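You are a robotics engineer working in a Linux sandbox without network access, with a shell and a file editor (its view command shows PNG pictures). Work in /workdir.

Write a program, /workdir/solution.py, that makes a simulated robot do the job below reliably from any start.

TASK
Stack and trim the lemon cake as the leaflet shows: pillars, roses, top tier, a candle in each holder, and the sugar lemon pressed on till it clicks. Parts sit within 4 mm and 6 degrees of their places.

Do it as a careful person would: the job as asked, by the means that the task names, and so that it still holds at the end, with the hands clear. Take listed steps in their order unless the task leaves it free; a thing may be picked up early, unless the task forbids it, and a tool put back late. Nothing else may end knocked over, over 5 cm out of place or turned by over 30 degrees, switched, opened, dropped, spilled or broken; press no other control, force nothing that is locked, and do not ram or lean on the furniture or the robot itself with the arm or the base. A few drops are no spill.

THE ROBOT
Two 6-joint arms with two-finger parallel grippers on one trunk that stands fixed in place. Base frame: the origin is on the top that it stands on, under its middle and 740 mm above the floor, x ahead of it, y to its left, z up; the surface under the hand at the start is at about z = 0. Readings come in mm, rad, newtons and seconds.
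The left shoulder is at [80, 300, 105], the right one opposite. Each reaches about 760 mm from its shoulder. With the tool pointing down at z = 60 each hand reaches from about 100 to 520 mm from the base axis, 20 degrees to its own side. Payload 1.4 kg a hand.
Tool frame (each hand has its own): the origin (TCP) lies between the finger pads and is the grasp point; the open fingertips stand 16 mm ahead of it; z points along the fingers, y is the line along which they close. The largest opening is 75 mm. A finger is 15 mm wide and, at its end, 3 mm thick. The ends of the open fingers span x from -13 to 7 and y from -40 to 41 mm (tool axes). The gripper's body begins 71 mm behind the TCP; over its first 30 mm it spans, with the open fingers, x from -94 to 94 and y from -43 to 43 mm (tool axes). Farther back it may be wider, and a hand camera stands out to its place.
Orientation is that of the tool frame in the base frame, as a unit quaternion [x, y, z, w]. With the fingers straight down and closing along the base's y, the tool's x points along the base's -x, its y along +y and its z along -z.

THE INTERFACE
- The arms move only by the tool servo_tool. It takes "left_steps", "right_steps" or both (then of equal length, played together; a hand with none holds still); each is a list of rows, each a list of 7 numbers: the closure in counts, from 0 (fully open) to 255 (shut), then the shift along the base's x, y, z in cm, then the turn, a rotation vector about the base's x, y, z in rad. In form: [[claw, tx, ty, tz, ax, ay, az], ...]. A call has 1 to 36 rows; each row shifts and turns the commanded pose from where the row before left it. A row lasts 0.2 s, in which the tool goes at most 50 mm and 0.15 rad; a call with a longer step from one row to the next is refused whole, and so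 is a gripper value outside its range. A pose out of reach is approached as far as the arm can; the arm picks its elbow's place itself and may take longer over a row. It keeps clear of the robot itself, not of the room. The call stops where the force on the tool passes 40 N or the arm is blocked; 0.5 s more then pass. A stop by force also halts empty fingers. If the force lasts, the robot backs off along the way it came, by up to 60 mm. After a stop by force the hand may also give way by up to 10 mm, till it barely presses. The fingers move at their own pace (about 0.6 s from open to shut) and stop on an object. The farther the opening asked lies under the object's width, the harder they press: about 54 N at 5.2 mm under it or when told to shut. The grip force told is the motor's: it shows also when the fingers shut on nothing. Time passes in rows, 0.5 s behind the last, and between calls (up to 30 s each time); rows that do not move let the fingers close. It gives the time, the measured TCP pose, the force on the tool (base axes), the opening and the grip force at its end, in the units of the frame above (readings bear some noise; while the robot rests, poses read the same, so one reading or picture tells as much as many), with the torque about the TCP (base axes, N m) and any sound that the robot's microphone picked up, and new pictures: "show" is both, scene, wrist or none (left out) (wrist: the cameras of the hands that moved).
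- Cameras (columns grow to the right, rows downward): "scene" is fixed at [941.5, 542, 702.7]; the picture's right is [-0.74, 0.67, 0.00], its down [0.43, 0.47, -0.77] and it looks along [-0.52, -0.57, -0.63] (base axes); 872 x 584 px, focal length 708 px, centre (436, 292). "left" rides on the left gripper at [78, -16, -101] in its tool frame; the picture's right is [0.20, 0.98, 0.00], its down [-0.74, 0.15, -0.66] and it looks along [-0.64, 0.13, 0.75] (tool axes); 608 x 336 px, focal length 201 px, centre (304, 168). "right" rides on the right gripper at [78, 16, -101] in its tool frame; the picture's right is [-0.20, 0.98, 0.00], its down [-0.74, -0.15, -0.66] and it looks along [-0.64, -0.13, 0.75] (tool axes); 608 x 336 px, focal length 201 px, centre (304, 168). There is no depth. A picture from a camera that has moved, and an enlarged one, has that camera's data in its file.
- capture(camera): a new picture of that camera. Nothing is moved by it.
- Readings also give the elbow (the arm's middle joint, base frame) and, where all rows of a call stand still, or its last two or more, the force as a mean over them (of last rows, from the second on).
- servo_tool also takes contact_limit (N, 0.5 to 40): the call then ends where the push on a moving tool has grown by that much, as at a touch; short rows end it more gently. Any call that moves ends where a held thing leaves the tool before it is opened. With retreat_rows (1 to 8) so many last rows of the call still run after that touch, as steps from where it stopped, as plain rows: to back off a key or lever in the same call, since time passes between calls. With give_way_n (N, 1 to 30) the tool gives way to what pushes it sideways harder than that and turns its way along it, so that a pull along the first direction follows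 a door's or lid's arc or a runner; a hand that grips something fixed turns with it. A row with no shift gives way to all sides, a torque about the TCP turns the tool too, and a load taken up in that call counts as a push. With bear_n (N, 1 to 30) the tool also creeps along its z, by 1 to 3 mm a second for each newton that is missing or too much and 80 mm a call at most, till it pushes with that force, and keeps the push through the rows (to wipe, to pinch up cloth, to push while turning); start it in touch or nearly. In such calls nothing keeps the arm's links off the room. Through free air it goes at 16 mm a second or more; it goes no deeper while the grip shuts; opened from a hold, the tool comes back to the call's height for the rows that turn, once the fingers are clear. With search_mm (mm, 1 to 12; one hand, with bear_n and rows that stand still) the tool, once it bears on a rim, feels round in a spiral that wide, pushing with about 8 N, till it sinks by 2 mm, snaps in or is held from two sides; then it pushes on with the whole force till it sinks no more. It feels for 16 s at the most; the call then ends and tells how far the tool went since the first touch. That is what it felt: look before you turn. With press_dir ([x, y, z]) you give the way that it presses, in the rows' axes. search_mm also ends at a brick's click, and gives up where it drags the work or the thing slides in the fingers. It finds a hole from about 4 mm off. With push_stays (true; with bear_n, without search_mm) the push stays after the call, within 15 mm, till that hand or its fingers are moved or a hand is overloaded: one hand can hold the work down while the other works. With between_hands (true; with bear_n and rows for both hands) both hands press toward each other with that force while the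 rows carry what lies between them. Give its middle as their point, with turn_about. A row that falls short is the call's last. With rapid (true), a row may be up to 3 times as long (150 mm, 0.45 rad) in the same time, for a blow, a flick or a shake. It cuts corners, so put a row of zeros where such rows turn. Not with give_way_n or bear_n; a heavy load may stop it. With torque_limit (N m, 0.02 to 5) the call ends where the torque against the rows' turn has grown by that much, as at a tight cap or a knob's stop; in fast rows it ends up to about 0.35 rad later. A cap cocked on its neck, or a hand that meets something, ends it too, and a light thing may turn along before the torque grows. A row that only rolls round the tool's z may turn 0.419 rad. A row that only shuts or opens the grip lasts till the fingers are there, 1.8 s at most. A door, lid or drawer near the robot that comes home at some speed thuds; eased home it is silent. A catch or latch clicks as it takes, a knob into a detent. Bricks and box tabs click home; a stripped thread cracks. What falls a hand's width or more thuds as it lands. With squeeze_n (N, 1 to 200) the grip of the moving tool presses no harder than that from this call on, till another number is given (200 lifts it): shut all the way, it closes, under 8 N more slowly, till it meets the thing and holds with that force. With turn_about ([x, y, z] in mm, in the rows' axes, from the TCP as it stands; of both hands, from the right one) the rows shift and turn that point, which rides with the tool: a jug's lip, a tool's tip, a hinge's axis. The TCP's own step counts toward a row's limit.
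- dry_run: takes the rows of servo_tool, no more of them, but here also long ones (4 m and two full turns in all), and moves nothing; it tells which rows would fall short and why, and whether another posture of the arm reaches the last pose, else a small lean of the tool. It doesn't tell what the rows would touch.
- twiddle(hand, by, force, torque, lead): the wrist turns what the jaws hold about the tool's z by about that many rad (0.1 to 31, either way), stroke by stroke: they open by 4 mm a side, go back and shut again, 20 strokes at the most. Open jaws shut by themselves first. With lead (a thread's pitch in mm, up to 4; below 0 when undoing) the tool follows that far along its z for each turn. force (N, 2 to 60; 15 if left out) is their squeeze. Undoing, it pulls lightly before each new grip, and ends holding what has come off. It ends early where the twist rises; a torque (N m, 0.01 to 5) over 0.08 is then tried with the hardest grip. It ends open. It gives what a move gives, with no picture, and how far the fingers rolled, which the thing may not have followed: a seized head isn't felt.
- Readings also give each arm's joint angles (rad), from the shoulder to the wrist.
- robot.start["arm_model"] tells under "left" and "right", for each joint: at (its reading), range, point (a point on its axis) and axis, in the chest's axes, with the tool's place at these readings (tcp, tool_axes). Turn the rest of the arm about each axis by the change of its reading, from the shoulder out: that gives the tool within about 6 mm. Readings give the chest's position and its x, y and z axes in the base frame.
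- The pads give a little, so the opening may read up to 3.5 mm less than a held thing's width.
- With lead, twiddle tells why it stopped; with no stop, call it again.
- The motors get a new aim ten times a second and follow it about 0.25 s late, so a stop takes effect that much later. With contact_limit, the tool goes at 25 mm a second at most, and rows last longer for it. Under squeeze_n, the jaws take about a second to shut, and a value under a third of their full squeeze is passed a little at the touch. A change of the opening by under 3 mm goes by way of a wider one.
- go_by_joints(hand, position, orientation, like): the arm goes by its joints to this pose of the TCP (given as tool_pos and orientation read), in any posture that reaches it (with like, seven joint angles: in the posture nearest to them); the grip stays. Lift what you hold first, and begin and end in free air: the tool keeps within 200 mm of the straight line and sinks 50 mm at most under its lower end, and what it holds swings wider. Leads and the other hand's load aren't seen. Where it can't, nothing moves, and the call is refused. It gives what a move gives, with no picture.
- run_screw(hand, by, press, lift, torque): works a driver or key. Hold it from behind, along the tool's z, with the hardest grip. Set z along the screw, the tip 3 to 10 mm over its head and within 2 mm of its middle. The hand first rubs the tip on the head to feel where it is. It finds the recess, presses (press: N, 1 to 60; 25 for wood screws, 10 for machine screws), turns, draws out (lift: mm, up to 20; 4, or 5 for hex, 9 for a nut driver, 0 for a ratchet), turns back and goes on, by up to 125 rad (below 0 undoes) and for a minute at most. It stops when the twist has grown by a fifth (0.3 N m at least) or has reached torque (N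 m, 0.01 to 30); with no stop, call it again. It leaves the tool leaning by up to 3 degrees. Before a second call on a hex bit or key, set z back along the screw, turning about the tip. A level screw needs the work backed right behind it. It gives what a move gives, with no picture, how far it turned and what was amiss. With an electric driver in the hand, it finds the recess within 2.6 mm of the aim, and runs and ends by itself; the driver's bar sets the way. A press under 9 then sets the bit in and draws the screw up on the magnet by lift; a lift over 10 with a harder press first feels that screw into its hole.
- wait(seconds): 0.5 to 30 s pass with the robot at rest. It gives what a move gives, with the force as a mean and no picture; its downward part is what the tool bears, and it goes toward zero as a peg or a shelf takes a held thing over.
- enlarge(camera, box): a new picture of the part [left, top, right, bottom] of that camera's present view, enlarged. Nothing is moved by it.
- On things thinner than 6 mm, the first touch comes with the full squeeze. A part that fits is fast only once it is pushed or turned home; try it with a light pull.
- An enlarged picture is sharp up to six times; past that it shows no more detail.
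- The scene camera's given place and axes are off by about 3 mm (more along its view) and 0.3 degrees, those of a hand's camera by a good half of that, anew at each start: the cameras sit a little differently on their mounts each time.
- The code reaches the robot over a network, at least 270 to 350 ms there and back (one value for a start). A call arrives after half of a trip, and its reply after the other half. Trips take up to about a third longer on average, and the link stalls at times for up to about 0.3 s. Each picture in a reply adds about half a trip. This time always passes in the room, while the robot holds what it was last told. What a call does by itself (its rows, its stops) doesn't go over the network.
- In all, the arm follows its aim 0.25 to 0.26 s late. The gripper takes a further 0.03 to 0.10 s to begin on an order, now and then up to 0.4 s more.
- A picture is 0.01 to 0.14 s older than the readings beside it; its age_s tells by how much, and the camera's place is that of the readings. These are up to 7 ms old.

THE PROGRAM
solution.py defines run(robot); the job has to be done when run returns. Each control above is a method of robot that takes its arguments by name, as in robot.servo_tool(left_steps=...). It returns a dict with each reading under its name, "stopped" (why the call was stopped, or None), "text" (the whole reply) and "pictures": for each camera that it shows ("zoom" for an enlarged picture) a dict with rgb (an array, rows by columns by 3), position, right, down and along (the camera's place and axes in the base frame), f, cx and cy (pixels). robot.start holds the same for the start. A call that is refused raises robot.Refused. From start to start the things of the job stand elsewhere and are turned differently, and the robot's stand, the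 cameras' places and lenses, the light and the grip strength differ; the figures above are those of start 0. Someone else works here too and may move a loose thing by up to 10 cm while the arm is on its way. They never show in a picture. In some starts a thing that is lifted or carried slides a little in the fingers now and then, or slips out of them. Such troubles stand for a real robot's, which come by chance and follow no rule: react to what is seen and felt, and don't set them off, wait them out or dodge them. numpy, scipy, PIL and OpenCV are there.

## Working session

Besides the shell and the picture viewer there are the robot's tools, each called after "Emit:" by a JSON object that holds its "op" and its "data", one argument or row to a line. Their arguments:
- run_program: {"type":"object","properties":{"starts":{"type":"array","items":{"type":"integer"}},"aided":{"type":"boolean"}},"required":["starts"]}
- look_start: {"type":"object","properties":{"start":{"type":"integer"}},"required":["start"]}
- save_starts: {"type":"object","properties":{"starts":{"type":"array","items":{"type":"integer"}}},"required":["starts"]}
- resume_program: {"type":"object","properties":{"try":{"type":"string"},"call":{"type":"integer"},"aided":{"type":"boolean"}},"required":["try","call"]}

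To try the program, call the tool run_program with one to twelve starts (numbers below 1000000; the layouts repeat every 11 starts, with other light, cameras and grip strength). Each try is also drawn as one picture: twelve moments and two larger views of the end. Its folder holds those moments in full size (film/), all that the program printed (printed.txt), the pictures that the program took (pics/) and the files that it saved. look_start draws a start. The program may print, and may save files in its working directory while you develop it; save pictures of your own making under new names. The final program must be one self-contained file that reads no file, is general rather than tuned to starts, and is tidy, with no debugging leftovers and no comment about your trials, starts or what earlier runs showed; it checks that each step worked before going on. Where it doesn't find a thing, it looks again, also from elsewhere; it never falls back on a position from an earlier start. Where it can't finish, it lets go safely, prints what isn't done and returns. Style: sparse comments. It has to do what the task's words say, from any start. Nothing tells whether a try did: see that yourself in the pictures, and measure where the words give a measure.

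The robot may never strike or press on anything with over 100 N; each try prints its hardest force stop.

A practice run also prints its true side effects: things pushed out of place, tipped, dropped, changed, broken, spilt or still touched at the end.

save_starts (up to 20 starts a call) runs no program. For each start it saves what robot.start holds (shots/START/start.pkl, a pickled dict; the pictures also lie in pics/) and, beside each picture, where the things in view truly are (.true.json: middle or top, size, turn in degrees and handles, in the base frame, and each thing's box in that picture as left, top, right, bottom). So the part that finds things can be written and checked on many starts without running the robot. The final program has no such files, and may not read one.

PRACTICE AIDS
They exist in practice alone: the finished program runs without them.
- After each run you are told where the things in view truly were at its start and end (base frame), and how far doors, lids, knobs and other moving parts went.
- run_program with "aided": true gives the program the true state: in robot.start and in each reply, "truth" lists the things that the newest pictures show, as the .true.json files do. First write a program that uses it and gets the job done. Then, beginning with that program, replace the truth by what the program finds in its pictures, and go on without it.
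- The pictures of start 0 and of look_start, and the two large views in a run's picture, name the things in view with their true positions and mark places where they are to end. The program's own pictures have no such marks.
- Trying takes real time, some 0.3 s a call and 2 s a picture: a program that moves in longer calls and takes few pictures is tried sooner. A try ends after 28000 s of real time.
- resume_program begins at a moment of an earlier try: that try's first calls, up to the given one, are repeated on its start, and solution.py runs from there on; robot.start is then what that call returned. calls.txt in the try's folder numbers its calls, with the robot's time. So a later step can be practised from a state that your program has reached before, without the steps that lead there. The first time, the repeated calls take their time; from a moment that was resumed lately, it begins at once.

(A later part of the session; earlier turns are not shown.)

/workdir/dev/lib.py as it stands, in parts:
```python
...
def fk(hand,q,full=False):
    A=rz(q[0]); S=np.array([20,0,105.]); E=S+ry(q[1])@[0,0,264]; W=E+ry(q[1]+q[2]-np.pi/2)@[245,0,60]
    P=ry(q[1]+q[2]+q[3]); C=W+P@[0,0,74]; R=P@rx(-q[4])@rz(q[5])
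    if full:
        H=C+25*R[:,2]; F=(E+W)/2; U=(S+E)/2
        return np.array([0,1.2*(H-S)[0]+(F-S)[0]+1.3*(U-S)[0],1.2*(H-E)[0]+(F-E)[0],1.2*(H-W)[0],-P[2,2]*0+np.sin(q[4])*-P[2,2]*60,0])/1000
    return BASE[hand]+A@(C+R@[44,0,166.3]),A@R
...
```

```bash
cd /workdir; cat > dev/t.py <<'E'
import sys,json; sys.path.insert(0,'dev')
from lib import *
np.set_printoptions(precision=1,formatter={'float':lambda x:'%6.1f'%x})
L=pickle.load(open('runs/008_start0/log.pkl','rb'))
pq=None
for tag,n,d in L:
    qc,q,jr,F=d['left']
    if pq is not None: print(tag.ljust(5),'dc',(qc-pc)*1000,'dq',(q-pq)*1000,'e',(qc-q)*1000)
    pq,pc=q,qc
for s in (0,3,5):
  L=pickle.load(open(f'runs/008_start{s}/log.pkl','rb'))
  for h in ('left','right'):
    E=np.array([d[h][0]-d[h][1] for _,_,d in L])*1000*[1,-1,1,-1,1,1]
    for o in (0,22): print(s,h,'b',(E[o+5]-E[o+16])/2,'c',(E[o+5]+E[o+16])/2*[1,-1,1,-1,1,1])
E
python dev/t.py
```

```text
long  dc [ 106.9 -189.6   30.4 -598.4    4.1    6.8] dq [ 100.3 -183.2   27.0 -588.8    6.9    2.8] e [   7.1   -6.4    3.3   -9.5   -2.7    4.6]
still dc [   0.0    0.0    0.0    0.0    0.0    0.0] dq [  -0.3    0.0   -0.5    0.4    0.2   -0.2] e [   7.4   -6.5    3.8  -10.0   -2.9    4.8]
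step  dc [  40.0  -40.0   40.0  -40.0   40.0   40.0] dq [  41.4  -34.1   27.2  -39.4   36.2   40.2] e [   6.0  -12.4   16.6  -10.5    0.9    4.7]
step  dc [   5.0   -5.0    5.0   -5.0    5.0    5.0] dq [   4.0   -5.4    9.8   -5.2    7.9    2.9] e [   7.1  -12.0   11.9  -10.3   -2.1    6.7]
step  dc [   5.0   -5.0    5.0   -5.0    5.0    5.0] dq [   6.3   -6.0    7.7   -7.0    3.4    5.6] e [   5.8  -11.0    9.2   -8.3   -0.5    6.2]
step  dc [   0.0    0.0    0.0    0.0    0.0    0.0] dq [   0.0   -0.1    0.5   -0.4    0.0    0.0] e [   5.8  -10.9    8.7   -7.9   -0.5    6.2]
step  dc [  -5.0    5.0   -5.0    5.0   -5.0   -5.0] dq [  -1.2   -1.1    4.1   -5.2   -2.9   -2.5] e [   2.0   -4.8   -0.4    2.3   -2.6    3.7]
step  dc [  -5.0    5.0   -5.0    5.0   -5.0   -5.0] dq [  -3.4    1.8   -3.8    4.7   -0.8    0.6] e [   0.5   -1.6   -1.6    2.6   -6.7   -1.9]
step  dc [  -5.0    5.0   -5.0    5.0   -5.0   -5.0] dq [  -4.6   -1.1    1.7   -1.5   -7.7   -3.4] e [   0.1    4.5   -8.3    9.1   -4.1   -3.5]
step  dc [  -5.0    5.0   -5.0    5.0   -5.0   -5.0] dq [  -4.3    6.3  -11.9   10.6   -2.3   -5.2] e [  -0.7    3.2   -1.4    3.4   -6.8   -3.3]
step  dc [ -10.0   10.0  -10.0   10.0  -10.0  -10.0] dq [  -9.3    8.5   -8.3    7.7   -9.0  -15.1] e [  -1.4    4.7   -3.1    5.7   -7.8    1.8]
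step  dc [ -10.0   10.0  -10.0   10.0  -10.0  -10.0] dq [ -10.4   10.5   -7.4    9.3  -11.6   -1.9] e [  -1.0    4.2   -5.8    6.5   -6.2   -6.3]
step  dc [ -10.0   10.0  -10.0   10.0  -10.0  -10.0] dq [  -8.4    3.7   -4.5    6.4  -13.3  -11.5] e [  -2.6   10.5  -11.3   10.1   -2.9   -4.8]
step  dc [ -20.0   20.0  -20.0   20.0  -20.0  -20.0] dq [ -17.7   22.3  -18.3   21.3  -22.4  -21.4] e [  -4.9    8.2  -13.0    8.8   -0.5   -3.4]
step  dc [ -20.0   20.0  -20.0   20.0  -20.0  -20.0] dq [ -23.7   20.6  -26.0   22.4   -9.5  -18.2] e [  -1.2    7.6   -7.1    6.4  -11.0   -5.2]
step  dc [  -5.0    5.0   -5.0    5.0   -5.0   -5.0] dq [  -4.7    8.4   -5.7    5.5  -10.8   -6.3] e [  -1.5    4.2   -6.4    5.9   -5.3   -3.9]
step  dc [   5.0   -5.0    5.0   -5.0    5.0    5.0] dq [   2.2   -1.5   -1.8    3.3    1.1    0.5] e [   1.3    0.7    0.4   -2.4   -1.4    0.6]
step  dc [   5.0   -5.0    5.0   -5.0    5.0    5.0] dq [   2.8   -0.4    1.7   -3.2   -0.6    4.6] e [   3.5   -3.9    3.7   -4.3    4.2    1.0]
step  dc [   5.0   -5.0    5.0   -5.0    5.0    5.0] dq [   4.4   -6.5   11.6   -9.5   10.5    1.6] e [   4.2   -2.5   -2.9    0.3   -1.3    4.3]
step  dc [  10.0  -10.0   10.0  -10.0   10.0   10.0] dq [  11.1  -12.9   16.9  -14.9    9.0    9.8] e [   3.0    0.4   -9.8    5.1   -0.3    4.5]
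step  dc [  20.0  -20.0   20.0  -20.0   20.0   20.0] dq [  18.9  -19.8   16.5  -16.3   15.3   17.8] e [   4.2    0.2   -6.3    1.4    4.4    6.6]
step  dc [  20.0  -20.0   20.0  -20.0   20.0   20.0] dq [  20.6  -15.7    9.6   -9.0   18.6   23.3] e [   3.5   -4.1    4.1   -9.6    5.8    3.3]
long  dc [ -20.0  520.0 -470.0 -380.0  480.0  580.0] dq [ -15.3  503.2 -450.0 -387.7  481.5  576.2] e [  -1.1   12.8  -15.9   -1.9    4.3    7.2]
still dc [   0.0    0.0    0.0    0.0    0.0    0.0] dq [   0.0    0.0    0.0    0.0    0.0    0.0] e [  -1.1   12.8  -15.9   -1.9    4.3    7.2]
step  dc [  40.0  -40.0   40.0  -40.0   40.0   40.0] dq [  34.6  -17.7   14.8  -25.9   41.0   37.1] e [   4.3   -9.5    9.3  -16.0    3.3   10.1]
step  dc [   5.0   -5.0    5.0   -5.0    5.0    5.0] dq [   6.7   -8.9    7.0  -12.5    4.5    8.4] e [   2.5   -5.6    7.3   -8.5    3.8    6.7]
step  dc [   5.0   -5.0    5.0   -5.0    5.0    5.0] dq [   6.0   -7.5   12.9   -5.5    0.2    3.8] e [   1.5   -3.1   -0.6   -8.0    8.6    7.9]
step  dc [   0.0    0.0    0.0    0.0    0.0    0.0] dq [   0.4    0.2   -1.0   -0.2    2.1   -0.2] e [   1.1   -3.4    0.4   -7.8    6.5    8.1]
step  dc [  -5.0    5.0   -5.0    5.0   -5.0   -5.0] dq [  -3.3    1.6   -1.1   -2.7    1.2    0.9] e [  -0.6    0.1   -3.5   -0.1    0.3    2.2]
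step  dc [  -5.0    5.0   -5.0    5.0   -5.0   -5.0] dq [  -4.1    0.4   -3.3    1.9    0.6    1.5] e [  -1.5    4.7   -5.1    2.9   -5.3   -4.3]
step  dc [  -5.0    5.0   -5.0    5.0   -5.0   -5.0] dq [  -3.0   -0.3    2.8    0.1   -6.0  -10.5] e [  -3.5   10.0  -13.0    7.9   -4.4    1.2]
step  dc [  -5.0    5.0   -5.0    5.0   -5.0   -5.0] dq [  -6.6    9.7  -18.1   12.2   -2.7   -2.7] e [  -1.9    5.3    0.1    0.7   -6.7   -1.1]
step  dc [ -10.0   10.0  -10.0   10.0  -10.0  -10.0] dq [  -7.8   13.8  -13.5   11.8  -12.7   -9.1] e [  -4.1    1.5    3.7   -1.2   -4.1   -2.0]
step  dc [ -10.0   10.0  -10.0   10.0  -10.0  -10.0] dq [ -10.7    3.7   -0.5    2.6   -8.9  -11.8] e [  -3.4    7.8   -5.8    6.3   -5.2   -0.2]
step  dc [ -10.0   10.0  -10.0   10.0  -10.0  -10.0] dq [ -11.5   13.1  -16.9   13.7  -10.1   -5.2] e [  -1.9    4.7    1.0    2.5   -5.1   -5.0]
step  dc [ -20.0   20.0  -20.0   20.0  -20.0  -20.0] dq [ -20.1   13.1   -1.7   11.6  -18.4  -21.9] e [  -1.7   11.6  -17.3   11.0   -6.7   -3.0]
step  dc [ -20.0   20.0  -20.0   20.0  -20.0  -20.0] dq [ -17.2   21.2  -21.8   20.5  -22.4  -17.4] e [  -4.5   10.4  -15.5   10.5   -4.3   -5.6]
step  dc [  -5.0    5.0   -5.0    5.0   -5.0   -5.0] dq [  -4.6    8.5   -8.8    1.5   -7.1   -7.1] e [  -4.9    6.9  -11.7   14.0   -2.3   -3.5]
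step  dc [   5.0   -5.0    5.0   -5.0    5.0    5.0] dq [   0.7    1.3   -6.4    7.4    1.3    3.1] e [  -0.6    0.6   -0.2    1.6    1.4   -1.7]
step  dc [   5.0   -5.0    5.0   -5.0    5.0    5.0] dq [   1.5   -2.1    1.9    1.7    4.3    1.3] e [   2.9   -2.3    2.8   -5.1    2.1    2.1]
step  dc [   5.0   -5.0    5.0   -5.0    5.0    5.0] dq [   5.8   -0.2    0.5   -7.3    4.7    1.7] e [   2.1   -7.1    7.3   -2.9    2.5    5.4]
step  dc [  10.0  -10.0   10.0  -10.0   10.0   10.0] dq [   9.8  -13.8   26.1  -16.8    9.0   12.5] e [   2.2   -3.3   -8.8    4.0    3.5    2.9]
step  dc [  20.0  -20.0   20.0  -20.0   20.0   20.0] dq [  19.4  -11.3   -2.3   -3.0   20.6   19.7] e [   2.8  -12.0   13.6  -13.0    2.9    3.2]
step  dc [  20.0  -20.0   20.0  -20.0   20.0   20.0] dq [  18.7  -24.9   35.2  -33.3   21.7   17.9] e [   4.2   -7.2   -1.6    0.2    1.2    5.3]
0 left b [   3.7    7.6    7.8    7.1    2.4    5.1] c [   2.1   -3.4    1.4   -1.2   -2.9    1.1]
0 left b [   3.2    5.0    5.5   11.0    5.4    5.7] c [  -1.7    1.9   -6.2    3.0    3.2    2.2]
0 right b [   3.0    4.8    0.7    0.7    1.3    3.5] c [  -0.1   -1.8    1.6   -2.4   -1.8    0.6]
0 right b [   0.7   10.5    5.5    3.4    7.1    3.2] c [  -2.2   -3.9    3.5   -3.1    2.4   -0.8]
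3 left b [  -0.5    4.1    2.2    2.7    4.8    0.8] c [   0.5   -2.0   -0.3    1.5   -0.2   -0.5]
3 left b [   2.9    5.5   -0.0    4.4    3.6    0.4] c [   0.3    5.0  -11.2    5.0    3.1    0.4]
3 right b [   1.2    4.3    1.1    2.8    5.3    4.3] c [  -2.2    3.2   -6.5    3.7    2.6   -0.8]
3 right b [   0.7   17.3   16.3   11.7    7.9    0.8] c [   0.1    0.9   -6.2    2.5    0.7   -2.8]
5 left b [   1.6    6.2    3.9    3.4    5.5    2.3] c [  -3.0   -1.8    0.8   -1.1    2.8    0.5]
5 left b [   2.3    7.3    2.7    2.6    3.9    3.6] c [   0.4    1.5   -5.3    3.6    0.3   -1.6]
5 right b [   2.1   11.5   12.9   11.3    6.6    5.7] c [  -0.9   -0.9    1.0   -0.2   -0.4   -0.5]
5 right b [   2.4    4.3   -2.4    1.4    1.9    1.6] c [  -2.1    2.0   -3.5    2.6    0.8    0.0]
```

```bash
cd /workdir; cat > dev/t.py <<'E'
import sys,json; sys.path.insert(0,'dev')
from lib import *
import matplotlib; matplotlib.use('Agg'); import matplotlib.pyplot as plt
fig,ax=plt.subplots(6,3,figsize=(18,13))
for k,(s,h) in enumerate([(0,'left'),(3,'right'),(5,'left')]):
    L=pickle.load(open(f'runs/008_start{s}/log.pkl','rb'))
    QC=np.array([d[h][0] for _,_,d in L]); Q=np.array([d[h][1] for _,_,d in L])
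    for j in range(6):
        for o,c in ((2,'b'),(24,'r')):
            x=(QC[o:o+21,j]-QC[o,j])*1000; ax[j,k].plot(x,(QC-Q)[o:o+21,j]*1000,c+'.-')
        ax[j,k].grid()
plt.tight_layout(); plt.savefig('v/a.png',dpi=80)
np.set_printoptions(precision=1,formatter={'float':lambda x:'%6.1f'%x})
L=pickle.load(open('runs/008_start0/log.pkl','rb')); pc=None
for tag,n,d in L[:24]:
    qc,q,jr,F=d['left']; a,A=fk('left',qc); b,B=fk('left',q)
    if pc is not None: print(tag.ljust(5),a-pc,b-pb,a-b,Ro.from_matrix(A@B.T).as_rotvec()*1000,(np.array(jr)[[0,1,3,4,5,6]]-q*[-1,1,1,1,1,-1]-[0,0,0,0,np.pi/2,0])*1000)
    pc,pb=a,b
E
python dev/t.py
```

```text
Traceback (most recent call last):
  File "/workdir/dev/t.py", line 3, in <module>
    import matplotlib; matplotlib.use('Agg'); import matplotlib.pyplot as plt
    ^^^^^^^^^^^^^^^^^
ModuleNotFoundError: No module named 'matplotlib'
```

```bash
cd /workdir; cat > dev/t.py <<'E'
import sys,json; sys.path.insert(0,'dev')
from lib import *
np.set_printoptions(precision=1,formatter={'float':lambda x:'%5.1f'%x})
L=pickle.load(open('runs/008_start0/log.pkl','rb')); pc=None
for tag,n,d in L[:34]:
    qc,q,jr,F=d['left']; a,A=fk('left',qc); b,B=fk('left',q)
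    if pc is not None: print(tag.ljust(5),a-pc,b-pb,a-b,Ro.from_matrix(A@B.T).as_rotvec()*1000,(np.array(jr)[[0,1,3,4,5,6]]-q*[-1,1,1,1,1,1]-[0,0,0,0,np.pi/2,0])*1000)
    pc,pb=a,b
E
python dev/t.py
```

```text
long  [123.1  49.4  89.3] [122.6  46.5  86.5] [  0.5   3.1   2.8] [  2.3 -12.5   1.9] [ -0.1   1.6  -2.7   2.5   0.5   7.6]
still [  0.0   0.0   0.0] [  0.0  -0.1   0.1] [  0.5   3.2   2.7] [  2.3 -12.5   1.9] [ -0.4   1.5  -2.2   2.0   0.3   7.8]
step  [ -5.6  26.4   7.9] [ -2.9  26.7  10.1] [ -2.2   2.9   0.5] [  4.7  -5.5   3.3] [  1.0  -0.4   0.6  -0.5   1.1 -72.3]
step  [ -0.8   3.3   1.0] [ -1.5   3.1  -0.6] [ -1.5   3.0   2.1] [  4.7  -9.6   0.8] [ -0.1  -1.0   0.9  -1.3  -1.9 -78.3]
step  [ -0.9   3.3   1.0] [ -1.0   3.6   0.7] [ -1.4   2.7   2.5] [  5.4  -9.1   1.1] [ -0.8  -2.0   2.2  -1.3  -0.3 -87.8]
step  [  0.0   0.0   0.0] [ -0.0  -0.0  -0.1] [ -1.4   2.7   2.6] [  5.4  -9.1   1.1] [ -0.8  -1.9   1.7  -0.9  -0.3 -87.8]
step  [  0.9  -3.3  -1.0] [  0.5  -1.1  -0.4] [ -1.0   0.5   1.9] [  1.2  -2.6  -2.4] [ -0.0   1.2  -0.4   1.3  -2.4 -83.3]
step  [  0.8  -3.3  -1.0] [  0.1  -1.7   0.0] [ -0.3  -1.0   0.9] [ -6.0  -1.6  -2.9] [ -0.5  -0.6   3.4  -1.4   0.5 -83.9]
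step  [  0.8  -3.3  -1.0] [  0.5  -3.5  -0.0] [  0.0  -0.8  -0.1] [ -6.0   4.4  -0.3] [  0.9   0.5  -0.3   0.1   1.1 -76.5]
step  [  0.8  -3.3  -1.0] [  0.7  -2.5   0.3] [  0.1  -1.6  -1.4] [ -7.8   4.1  -3.1] [ -0.3  -0.8  -0.4  -0.6  -0.6 -64.3]
step  [  1.5  -6.6  -2.0] [  1.5  -6.3  -1.7] [  0.1  -1.9  -1.7] [ -5.2   6.7  -8.1] [ -0.6   1.7  -3.1   2.7  -1.6 -35.2]
step  [  1.3  -6.6  -2.0] [  1.2  -6.7  -3.1] [  0.2  -1.8  -0.5] [ -9.3   3.8  -0.7] [ -1.0   1.2  -0.8   0.5  -0.0 -32.3]
step  [  1.2  -6.6  -2.0] [  0.5  -6.6  -0.8] [  0.9  -1.8  -1.7] [ -6.3   8.7  -1.0] [ -0.4   3.5  -3.3   2.1  -0.7  -9.8]
step  [  2.1 -13.3  -3.9] [  1.8 -12.7  -5.7] [  1.2  -2.4   0.1] [ -2.9   3.8  -2.7] [ -1.1  -1.8   3.0  -3.2  -1.3  32.6]
step  [  1.6 -13.4  -3.8] [  2.2 -13.2  -2.2] [  0.6  -2.6  -1.5] [-12.2   6.3  -4.4] [  0.2   0.6  -1.1   0.4   1.2  69.8]
step  [  0.3  -3.4  -0.9] [  0.7  -4.2  -2.2] [  0.2  -1.8  -0.2] [ -6.8   3.5  -1.9] [  0.5  -0.8  -0.4   0.9   0.9  83.1]
step  [ -0.3   3.4   0.9] [ -0.6   1.2   0.9] [  0.5   0.4  -0.2] [ -0.6  -1.4  -0.1] [ -0.3   0.7  -0.6   0.6  -1.2  80.6]
step  [ -0.4   3.4   0.9] [  0.3   1.4  -0.1] [ -0.2   2.4   0.9] [  4.1  -4.3   5.5] [ -1.5   1.1  -0.3   0.7  -0.6  73.0]
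step  [ -0.4   3.3   0.9] [ -0.6   3.8  -0.3] [  0.1   1.9   2.1] [  2.2  -5.1   0.0] [ -0.2   0.5   0.1  -0.7  -1.1  67.3]
step  [ -0.9   6.7   1.9] [ -1.2   7.0   1.2] [  0.4   1.6   2.8] [  3.0  -4.2  -0.5] [ -0.0   1.4  -2.8   2.1  -1.1  48.5]
step  [ -2.1  13.3   3.9] [ -2.1  11.9   4.6] [  0.4   3.0   2.1] [  8.2  -4.0   2.2] [ -0.2   0.2  -0.3   0.4   0.6  13.6]
step  [ -2.6  13.2   3.9] [ -2.7  13.4   4.5] [  0.6   2.8   1.5] [  7.6  -8.7   5.1] [ -0.5  -0.1   1.1  -0.6   0.0 -32.7]
long  [146.6 103.3  -0.2] [144.5 105.7   1.6] [  2.7   0.4  -0.2] [  7.7  -0.8  -0.2] [  0.1   2.8  -2.9   1.1   1.5 -1184.8]
still [  0.0   0.0   0.0] [  0.0   0.0   0.0] [  2.7   0.4  -0.2] [  7.7  -0.8  -0.2] [  0.1   0.8  -2.9   1.1   1.5 -1184.8]
step  [-14.7  29.5  16.9] [-10.8  26.7  11.7] [ -1.2   3.2   4.9] [ 10.7  -9.7   3.5] [ -0.3  -0.5  -0.7   1.0  -0.5 -1259.9]
step  [ -2.0   3.6   2.1] [ -2.0   4.7   4.9] [ -1.2   2.1   2.1] [  7.2  -2.4   3.5] [ -0.5  -0.6   3.3  -3.5   0.0 -1279.3]
step  [ -2.0   3.6   2.1] [ -2.5   3.5   0.1] [ -0.8   2.2   4.1] [ 10.8  -6.1   6.4] [  0.5   1.9  -2.6   2.0   2.8 -1284.1]
step  [  0.0   0.0   0.0] [ -0.2   0.5   0.4] [ -0.6   1.7   3.7] [  9.9  -5.2   4.0] [  0.9   1.6  -1.6   2.2   0.7 -1283.9]
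step  [  2.0  -3.6  -2.1] [  1.1  -1.7   0.1] [  0.4  -0.2   1.5] [  2.2  -2.1  -1.1] [ -1.4   0.1  -0.5   0.9  -0.5 -1284.8]
step  [  2.0  -3.6  -2.1] [  0.8  -2.3   0.9] [  1.6  -1.5  -1.5] [ -5.6  -0.6  -4.8] [  0.5  -0.3  -1.1   0.9  -1.1 -1286.3]
step  [  2.0  -3.6  -2.1] [  1.1  -2.8  -1.6] [  2.4  -2.3  -2.0] [ -1.7   5.4  -7.9] [  0.5   2.0  -6.0   3.9   1.8 -1267.8]
step  [  1.9  -3.6  -2.1] [  2.7  -4.1  -0.4] [  1.7  -1.9  -3.7] [ -4.4   5.1  -7.6] [  0.9   1.3   0.1   0.7   0.5 -1265.1]
step  [  3.8  -7.3  -4.2] [  4.2  -6.2  -5.4] [  1.2  -3.0  -2.5] [ -3.7   2.6  -7.0] [  0.1  -0.5   1.7  -2.2  -0.9 -1245.0]
```

```bash
cd /workdir; cat > dev/t.py <<'E'
import sys,json; sys.path.insert(0,'dev')
from lib import *
np.set_printoptions(precision=1,formatter={'float':lambda x:'%5.0f'%x})
J=lambda jr:(np.array(jr)[[0,1,3,4,5,6]]-[0,0,0,0,np.pi/2,0])*[-1,1,1,1,1,-1]
D=[]
for s in (0,3,5):
  L=pickle.load(open(f'runs/008_start{s}/log.pkl','rb'))
  for h in('left','right'):
    for tag,n,d in L:
        qc,q,jr,F=d[h]; a,A=fk(h,J(jr)); b,B=fk(h,q); D.append(np.r_[a-b,Ro.from_matrix(A@B.T).as_rotvec()*1000])
D=np.array(D); print('mean',D.mean(0).round(2).tolist(),'sd',D.std(0).round(2).tolist())
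for k in range(0,len(D),45): print(D[k:k+45].mean(0).round(2).tolist())
L=pickle.load(open('runs/008_start5/log.pkl','rb')); pc=None
for tag,n,d in L[:45]:
    qc,q,jr,F=d['right']; q=J(jr)
    if pc is not None: print(tag.ljust(5),(qc-pc)[1:4]*1000,(q-pq)[1:4]*1000,(qc-q)*1000)
    pc,pq=qc,q
E
python dev/t.py; sed -n 1,12p runs/008_start5/calls.txt; python -c "
import pickle; print(pickle.load(open('shots/3/start.pkl','rb'))['text'][:1500])"
```

```text
mean [0.0, 96.38, -0.07, 360.69, 0.07, 130.82] sd [0.19, 131.14, 0.4, 647.83, 1.31, 148.87]
[0.01, 0.05, -0.09, 0.02, 0.37, -0.07]
[-0.0, 192.35, -0.11, 721.61, 0.24, 259.74]
[-0.01, 0.07, -0.07, 0.05, 0.17, 0.32]
[0.0, 193.15, -0.14, 721.88, 0.05, 262.88]
[0.03, -0.07, -0.04, -0.13, -0.29, -0.06]
[-0.03, 192.71, 0.04, 720.73, -0.11, 262.11]
long  [ -200    62  -623] [ -188    51  -616] [ -198   -14    13   -10     2     2]
still [    0     0     0] [    0     0     0] [ -198   -14    13   -10     2     2]
step  [  -40    40   -40] [  -44    44   -39] [ -125   -10     9   -11    77    73]
step  [   -5     5    -5] [   -4     1    -7] [ -111   -11    13    -9    84    83]
step  [   -5     5    -5] [   -5     6    -3] [ -102   -11    12   -11    96    95]
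step  [    0     0     0] [    0     0     0] [ -102   -11    12   -11    96    94]
step  [    5    -5     5] [    0     0     0] [ -113    -6     7    -6    92    89]
step  [    5    -5     5] [    2    -4     5] [ -119    -3     6    -6    82    82]
step  [    5    -5     5] [    2    -2     4] [ -126     0     3    -5    72    77]
step  [    5    -5     5] [    3    -3     1] [ -138     2     1    -1    58    63]
step  [   10   -10    10] [    9    -7     7] [ -159     3    -2     2    45    43]
step  [   10   -10    10] [   10   -11    11] [ -179     3    -1     1    26    22]
step  [   10   -10    10] [   11   -12    10] [ -198     2     1     1     4     5]
step  [   20   -20    20] [   19   -16    18] [ -239     3    -3     3   -34   -36]
step  [   20   -20    20] [   14   -14    14] [ -276     9    -9     9   -73   -73]
step  [    5    -5     5] [    3    -3     3] [ -286    11   -11    11   -85   -83]
step  [   -5     5    -5] [    0    -4     6] [ -280     6    -2     0   -85   -77]
step  [   -5     5    -5] [    0     0     0] [ -271     1     3    -5   -70   -72]
step  [   -5     5    -5] [    2     2    -4] [ -261    -6     6    -6   -65   -60]
step  [  -10    10   -10] [   -3     4    -3] [ -240   -13    12   -13   -48   -43]
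step  [  -20    20   -20] [  -21    19   -20] [ -203   -12    13   -13    -7    -3]
step  [  -20    20   -20] [  -19    17   -19] [ -162   -13    16   -14    32    39]
long  [  520  -470  -380] [  507  -462  -380] [ -196     0     8   -14  -999 -1192]
still [    0     0     0] [    0     0     0] [ -196     0     8   -14  -999 -1192]
step  [  -40    40   -40] [  -33    45   -44] [ -125    -7     3   -10  -922 -1122]
step  [   -5     5    -5] [   -1     2     0] [ -109   -11     6   -15  -917 -1112]
step  [   -5     5    -5] [  -13    14   -19] [ -101    -3    -3    -1  -904 -1102]
step  [    0     0     0] [    0     0     0] [ -101    -3    -3    -1  -904 -1102]
step  [    5    -5     5] [    0    -2     5] [ -109     2    -6    -1  -909 -1107]
step  [    5    -5     5] [    0    -3     4] [ -116     7    -8     0  -915 -1115]
step  [    5    -5     5] [    4    -4     0] [ -126     8    -9     5  -927 -1129]
step  [    5    -5     5] [    9   -14    12] [ -135     4     0    -2  -938 -1139]
step  [   10   -10    10] [   12   -10     7] [ -153     2     0     1  -960 -1158]
step  [   10   -10    10] [    5    -7    10] [ -174     7    -3     1  -980 -1175]
step  [   10   -10    10] [    9    -9     7] [ -196     8    -4     4  -997 -1195]
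step  [   20   -20    20] [   19   -14    16] [ -237     9   -10     8 -1036 -1236]
step  [   20   -20    20] [   26   -37    37] [ -274     3     7    -9 -1079 -1274]
step  [    5    -5     5] [    2     4    -9] [ -285     6    -2     5 -1089 -1289]
step  [   -5     5    -5] [   -2     3    -2] [ -276     3     0     2 -1084 -1282]
step  [   -5     5    -5] [    2     2    -2] [ -271    -4     3    -1 -1074 -1272]
step  [   -5     5    -5] [   -2     0     4] [ -261    -7     8   -10 -1067 -1264]
step  [  -10    10   -10] [   -9    12   -12] [ -242    -8     6    -8 -1047 -1243]
step  [  -20    20   -20] [  -19    18   -20] [ -201    -9     8    -8 -1008 -1204]
step  [  -20    20   -20] [  -21    23   -22] [ -164    -8     5    -6  -962 -1159]
1 0.9 s servo_tool
2 4.1 s servo_tool
3 5.2 s servo_tool
4 6.2 s servo_tool
5 7.2 s servo_tool
6 8.2 s servo_tool
7 9.3 s servo_tool
8 10.3 s servo_tool
9 11.3 s servo_tool
10 12.3 s servo_tool
11 13.3 s servo_tool
12 14.3 s servo_tool
time: 0.0
left_tool_pos: [396.9, 297.0, 117.5]
left_orientation: [0.0, 1.0, -0.001, -0.007]
left_ft_force: [-1.2, 0.7, -0.8]
left_moment: [-0.03, 0.01, -0.03]
left_grip_width: 75.0
left_finger_force: 0.1
left_joint angles: [0.007, 0.44, 0.0, 1.319, 1.396, 1.569, 0.007]
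left_elbow: [191.2, 297.1, 346.8]
right_tool_pos: [396.7, -296.3, 122.6]
right_orientation: [0.0, 1.0, 0.003, -0.013]
right_ft_force: [-0.4, -0.5, -0.1]
right_moment: [0.01, -0.03, -0.01]
right_grip_width: 75.1
right_finger_force: 0.1
right_joint angles: [0.007, 0.452, 0.0, 1.285, 1.431, 1.566, 0.007]
right_elbow: [198.8, -300.1, 342.1]
chest position: [-0.0, 0.1, 105.1]
chest axes: [[1.0, 0.0, 0.0], [0.0, 1.0, 0.0], [0.0, 0.0, 1.0]]
```

```bash
cd /workdir
cat > dev/t.py <<'E'
import sys,json; sys.path.insert(0,'dev')
from lib import *
for h in ('left','right'):
  M=[]
  for s in range(20):
    S=pickle.load(open(f'shots/{s}/start.pkl','rb')); c=S['pictures'][h]; p=np.array(S[h+'_tool_pos']); R=Ro.from_quat(S[h+'_orientation']).as_matrix()
    am=S['arm_model'][h]
    M.append(np.r_[R.T@(c['position']-p),R.T@c['right'],R.T@c['down'],R.T@c['along'],c['f'],c['cx'],c['cy'],am['point'][0]])
  M=np.array(M); print(h,M.mean(0).round(4).tolist(),'\n',M.std(0).round(4).tolist())
print(c['right'].tolist(),c['position'].tolist())
E
python dev/t.py; cat runs/006_start2/pics/062_zoom.json
```

```text
left [77.4679, -16.1817, -100.1801, 0.2026, 0.9793, 0.0003, -0.7386, 0.153, -0.6566, -0.643, 0.1328, 0.7543, 200.6, 304.0, 168.0, 60.0, 300.0, -40.9] 
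 [0.8381, 0.9704, 0.2062, 0.0011, 0.0002, 0.001, 0.0006, 0.0011, 0.0007, 0.0007, 0.001, 0.0006, 0.0, 0.0, 0.0, 0.0, 0.0, 0.0]
right [77.7269, 16.2569, -100.0234, -0.2034, 0.9791, 0.0013, -0.7387, -0.1525, -0.6565, -0.6426, -0.1345, 0.7543, 200.6, 304.0, 168.0, 60.0, -300.0, -40.9] 
 [0.4965, 0.6579, 0.2992, 0.0009, 0.0002, 0.0013, 0.0009, 0.0011, 0.0009, 0.001, 0.001, 0.0008, 0.0, 0.0, 0.0, 0.0, 0.0, 0.0]
[0.2016, 0.9794, -0.001] [322.2, -281.4, 224.6]
{"position": [341.6, 307.4, 98.1], "right": [-0.3093, 0.9345, -0.176], "down": [0.1258, 0.2236, 0.9665], "along": [0.9426, 0.2768, -0.1868], "f": 609.7, "cx": 316.2, "cy": 329.1, "age_s": 0.047}
```

```bash
cd /workdir; P=runs/007_start4/pics; python - <<'E'
import cv2,numpy as np
def crop(f,b,s):
    im=cv2.imread(f)[b[1]:b[3],b[0]:b[2]]; return cv2.resize(im,None,fx=s,fy=s,interpolation=cv2.INTER_CUBIC)[::-1,::-1]
P='runs/007_start4/pics/'
a=[cv2.imread(P+n+'_zoom.png') for n in('021','028','022','029')]
a=[cv2.resize(x,None,fx=900/x.shape[1],fy=900/x.shape[1]) for x in a]
cv2.imwrite('v/a.png',np.vstack([np.hstack(a[:2]),np.hstack(a[2:])]))
E
```

```text
(no output)
```

View /workdir/v/a.png

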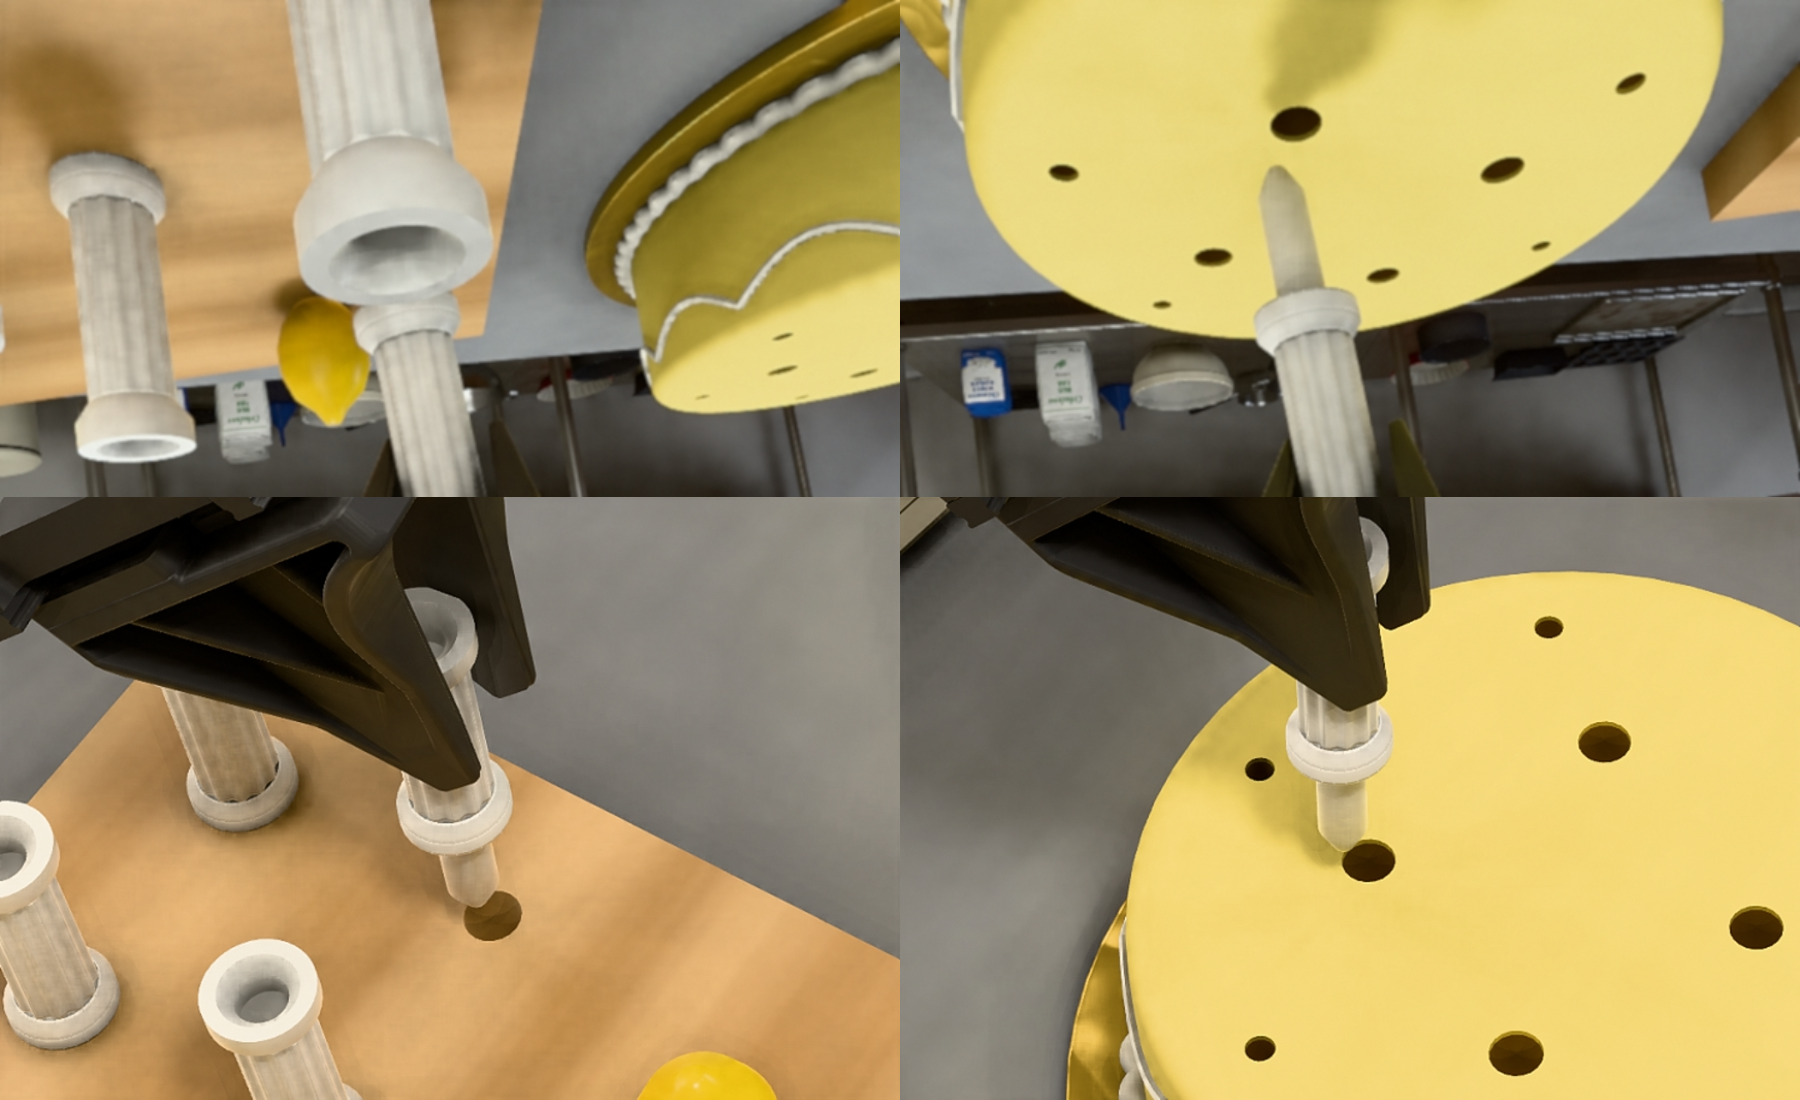

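```bash
cd /workdir; cat > dev/t.py <<'E'
import sys,json,glob; sys.path.insert(0,'dev')
from lib import *
data,par=pickle.load(open('runs/006_start2/cal.pkl','rb'))
Z=sorted(glob.glob('runs/006_start2/pics/*zoom.json'))
for d,f in list(zip(data,Z))[6:]:
    c=json.load(open(f)); q=d[0]; p,R=fk('left',q)
    print(d[5][:3],d[5][3:]*1000,'|',R.T@(c['position']-p),R.T@np.array(c['along'])*1000)
E
python dev/t.py
```

```text
[-0.48 -3.01  1.7 ] [ 13.9  -22.59 -75.54] | [  76.94  -17.09 -100.5 ] [-642.89  133.08  754.29]
[-0.6  -3.05  1.79] [ 14.05 -22.26 -75.22] | [ 77.21 -16.68 -99.92] [-644.07  132.61  753.31]
[-0.42 -3.17  1.71] [ 13.61 -21.96 -75.58] | [ 77.45 -16.6  -99.88] [-644.61  131.46  753.07]
[ 0.36 -1.45  1.81] [ 12.72 -21.2  -72.82] | [ 77.33 -17.13 -99.96] [-644.34  133.74  752.84]
[ 0.41 -1.21  1.75] [ 13.31 -22.33 -71.42] | [  77.41  -17.03 -100.  ] [-645.09  133.47  752.39]
[ 0.44 -1.5   1.7 ] [ 13.41 -21.4  -72.47] | [  77.33  -17.3  -100.02] [-643.26  134.16  753.86]
[-0.   -2.18  1.47] [ 12.98 -21.83 -73.82] | [  77.12  -16.86 -100.12] [-644.47  133.39  752.94]
[ 0.38 -1.61  1.48] [ 12.63 -20.4  -73.12] | [ 77.35 -17.04 -99.95] [-643.96  131.85  753.68]
[ 0.55 -1.54  1.4 ] [ 13.68 -20.77 -71.67] | [  77.1   -16.82 -100.28] [-642.88  132.81  754.43]
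[ 0.28 -1.63  1.38] [ 13.39 -21.25 -71.73] | [  77.17  -17.17 -100.18] [-643.22  131.41  754.25]
[ 0.15 -1.49  1.32] [ 13.55 -21.53 -71.73] | [  76.92  -16.82 -100.11] [-643.75  132.21  753.79]
[ 0.29 -1.48  1.59] [ 13.33 -21.09 -72.21] | [  77.09  -16.82 -100.18] [-644.02  132.44  753.47]
[ 0.31 -1.79  1.44] [ 13.34 -20.79 -72.54] | [ 76.99 -17.04 -99.92] [-642.88  132.81  754.43]
```

```bash
cd /workdir; df -h . | tail -1
cat > dev/t.py <<'E'
import sys,json,glob; sys.path.insert(0,'dev')
from lib import *
# colour statistics at true places in scene pictures
def hsv(rgb): return cv2.cvtColor(np.float32(rgb).reshape(1,-1,3)/255,cv2.COLOR_RGB2HSV)[0]
out={}
for s in range(20):
    S=pickle.load(open(f'shots/{s}/start.pkl','rb')); T=json.load(open(f'shots/{s}/pics/000_scene.true.json'))['things']
    for cam in('scene','left','right'):
        im=S['pictures'][cam]['rgb']; H=hsv(im).reshape(*im.shape)
        for nm,lo,hi in(('yellow',44,72),('wood',20,44),('pink',320,358),('teal',150,195),('blue',205,240)):
            m=(H[...,0]>lo)&(H[...,0]<hi)&(H[...,1]>.3)&(H[...,2]>(.45 if nm in('yellow','wood') else .3))
            m=cv2.erode(m.astype(np.uint8),np.ones((3,3)))>0
            if m.sum()>40: out.setdefault((nm,cam=='scene'),[]).append(np.median(H[m],0))
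for k,v in sorted(out.items()): print(k,np.min(v,0),np.median(v,0),np.max(v,0))
ims=[pickle.load(open(f'shots/{s}/start.pkl','rb'))['pictures']['right']['rgb'][110:200,220:390,::-1] for s in range(12)]
M=np.vstack([np.hstack(ims[i:i+4]) for i in(0,4,8)]); cv2.imwrite('v/a.png',cv2.resize(M,None,fx=2.4,fy=2.4))
E
python dev/t.py
```

```text
/dev/vda        252G  1.6G   80G   2% /
('blue', False) [218.89   0.66   0.5 ] [220.36   0.71   0.58] [221.74   0.74   0.69]
('blue', True) [216.55   0.66   0.43] [218.     0.74   0.51] [221.69   0.78   0.71]
('pink', False) [343.23   0.55   0.64] [345.5    0.57   0.75] [349.04   0.61   0.92]
('pink', True) [342.     0.51   0.77] [345.     0.54   0.85] [348.     0.57   0.95]
('teal', False) [170.77   0.65   0.37] [176.38   0.69   0.53] [178.56   0.74   0.6 ]
('teal', True) [170.82   0.45   0.37] [175.42   0.79   0.43] [178.32   0.94   0.74]
('wood', False) [30.28  0.42  0.6 ] [32.85  0.48  0.85] [37.78  0.67  0.98]
('wood', True) [31.67  0.43  0.78] [32.36  0.47  0.9 ] [36.97  0.51  1.  ]
('yellow', False) [44.43  0.33  0.67] [47.33  0.57  0.87] [51.36  0.91  1.  ]
('yellow', True) [45.11  0.33  0.8 ] [46.6   0.37  0.97] [53.49  0.66  1.  ]
```

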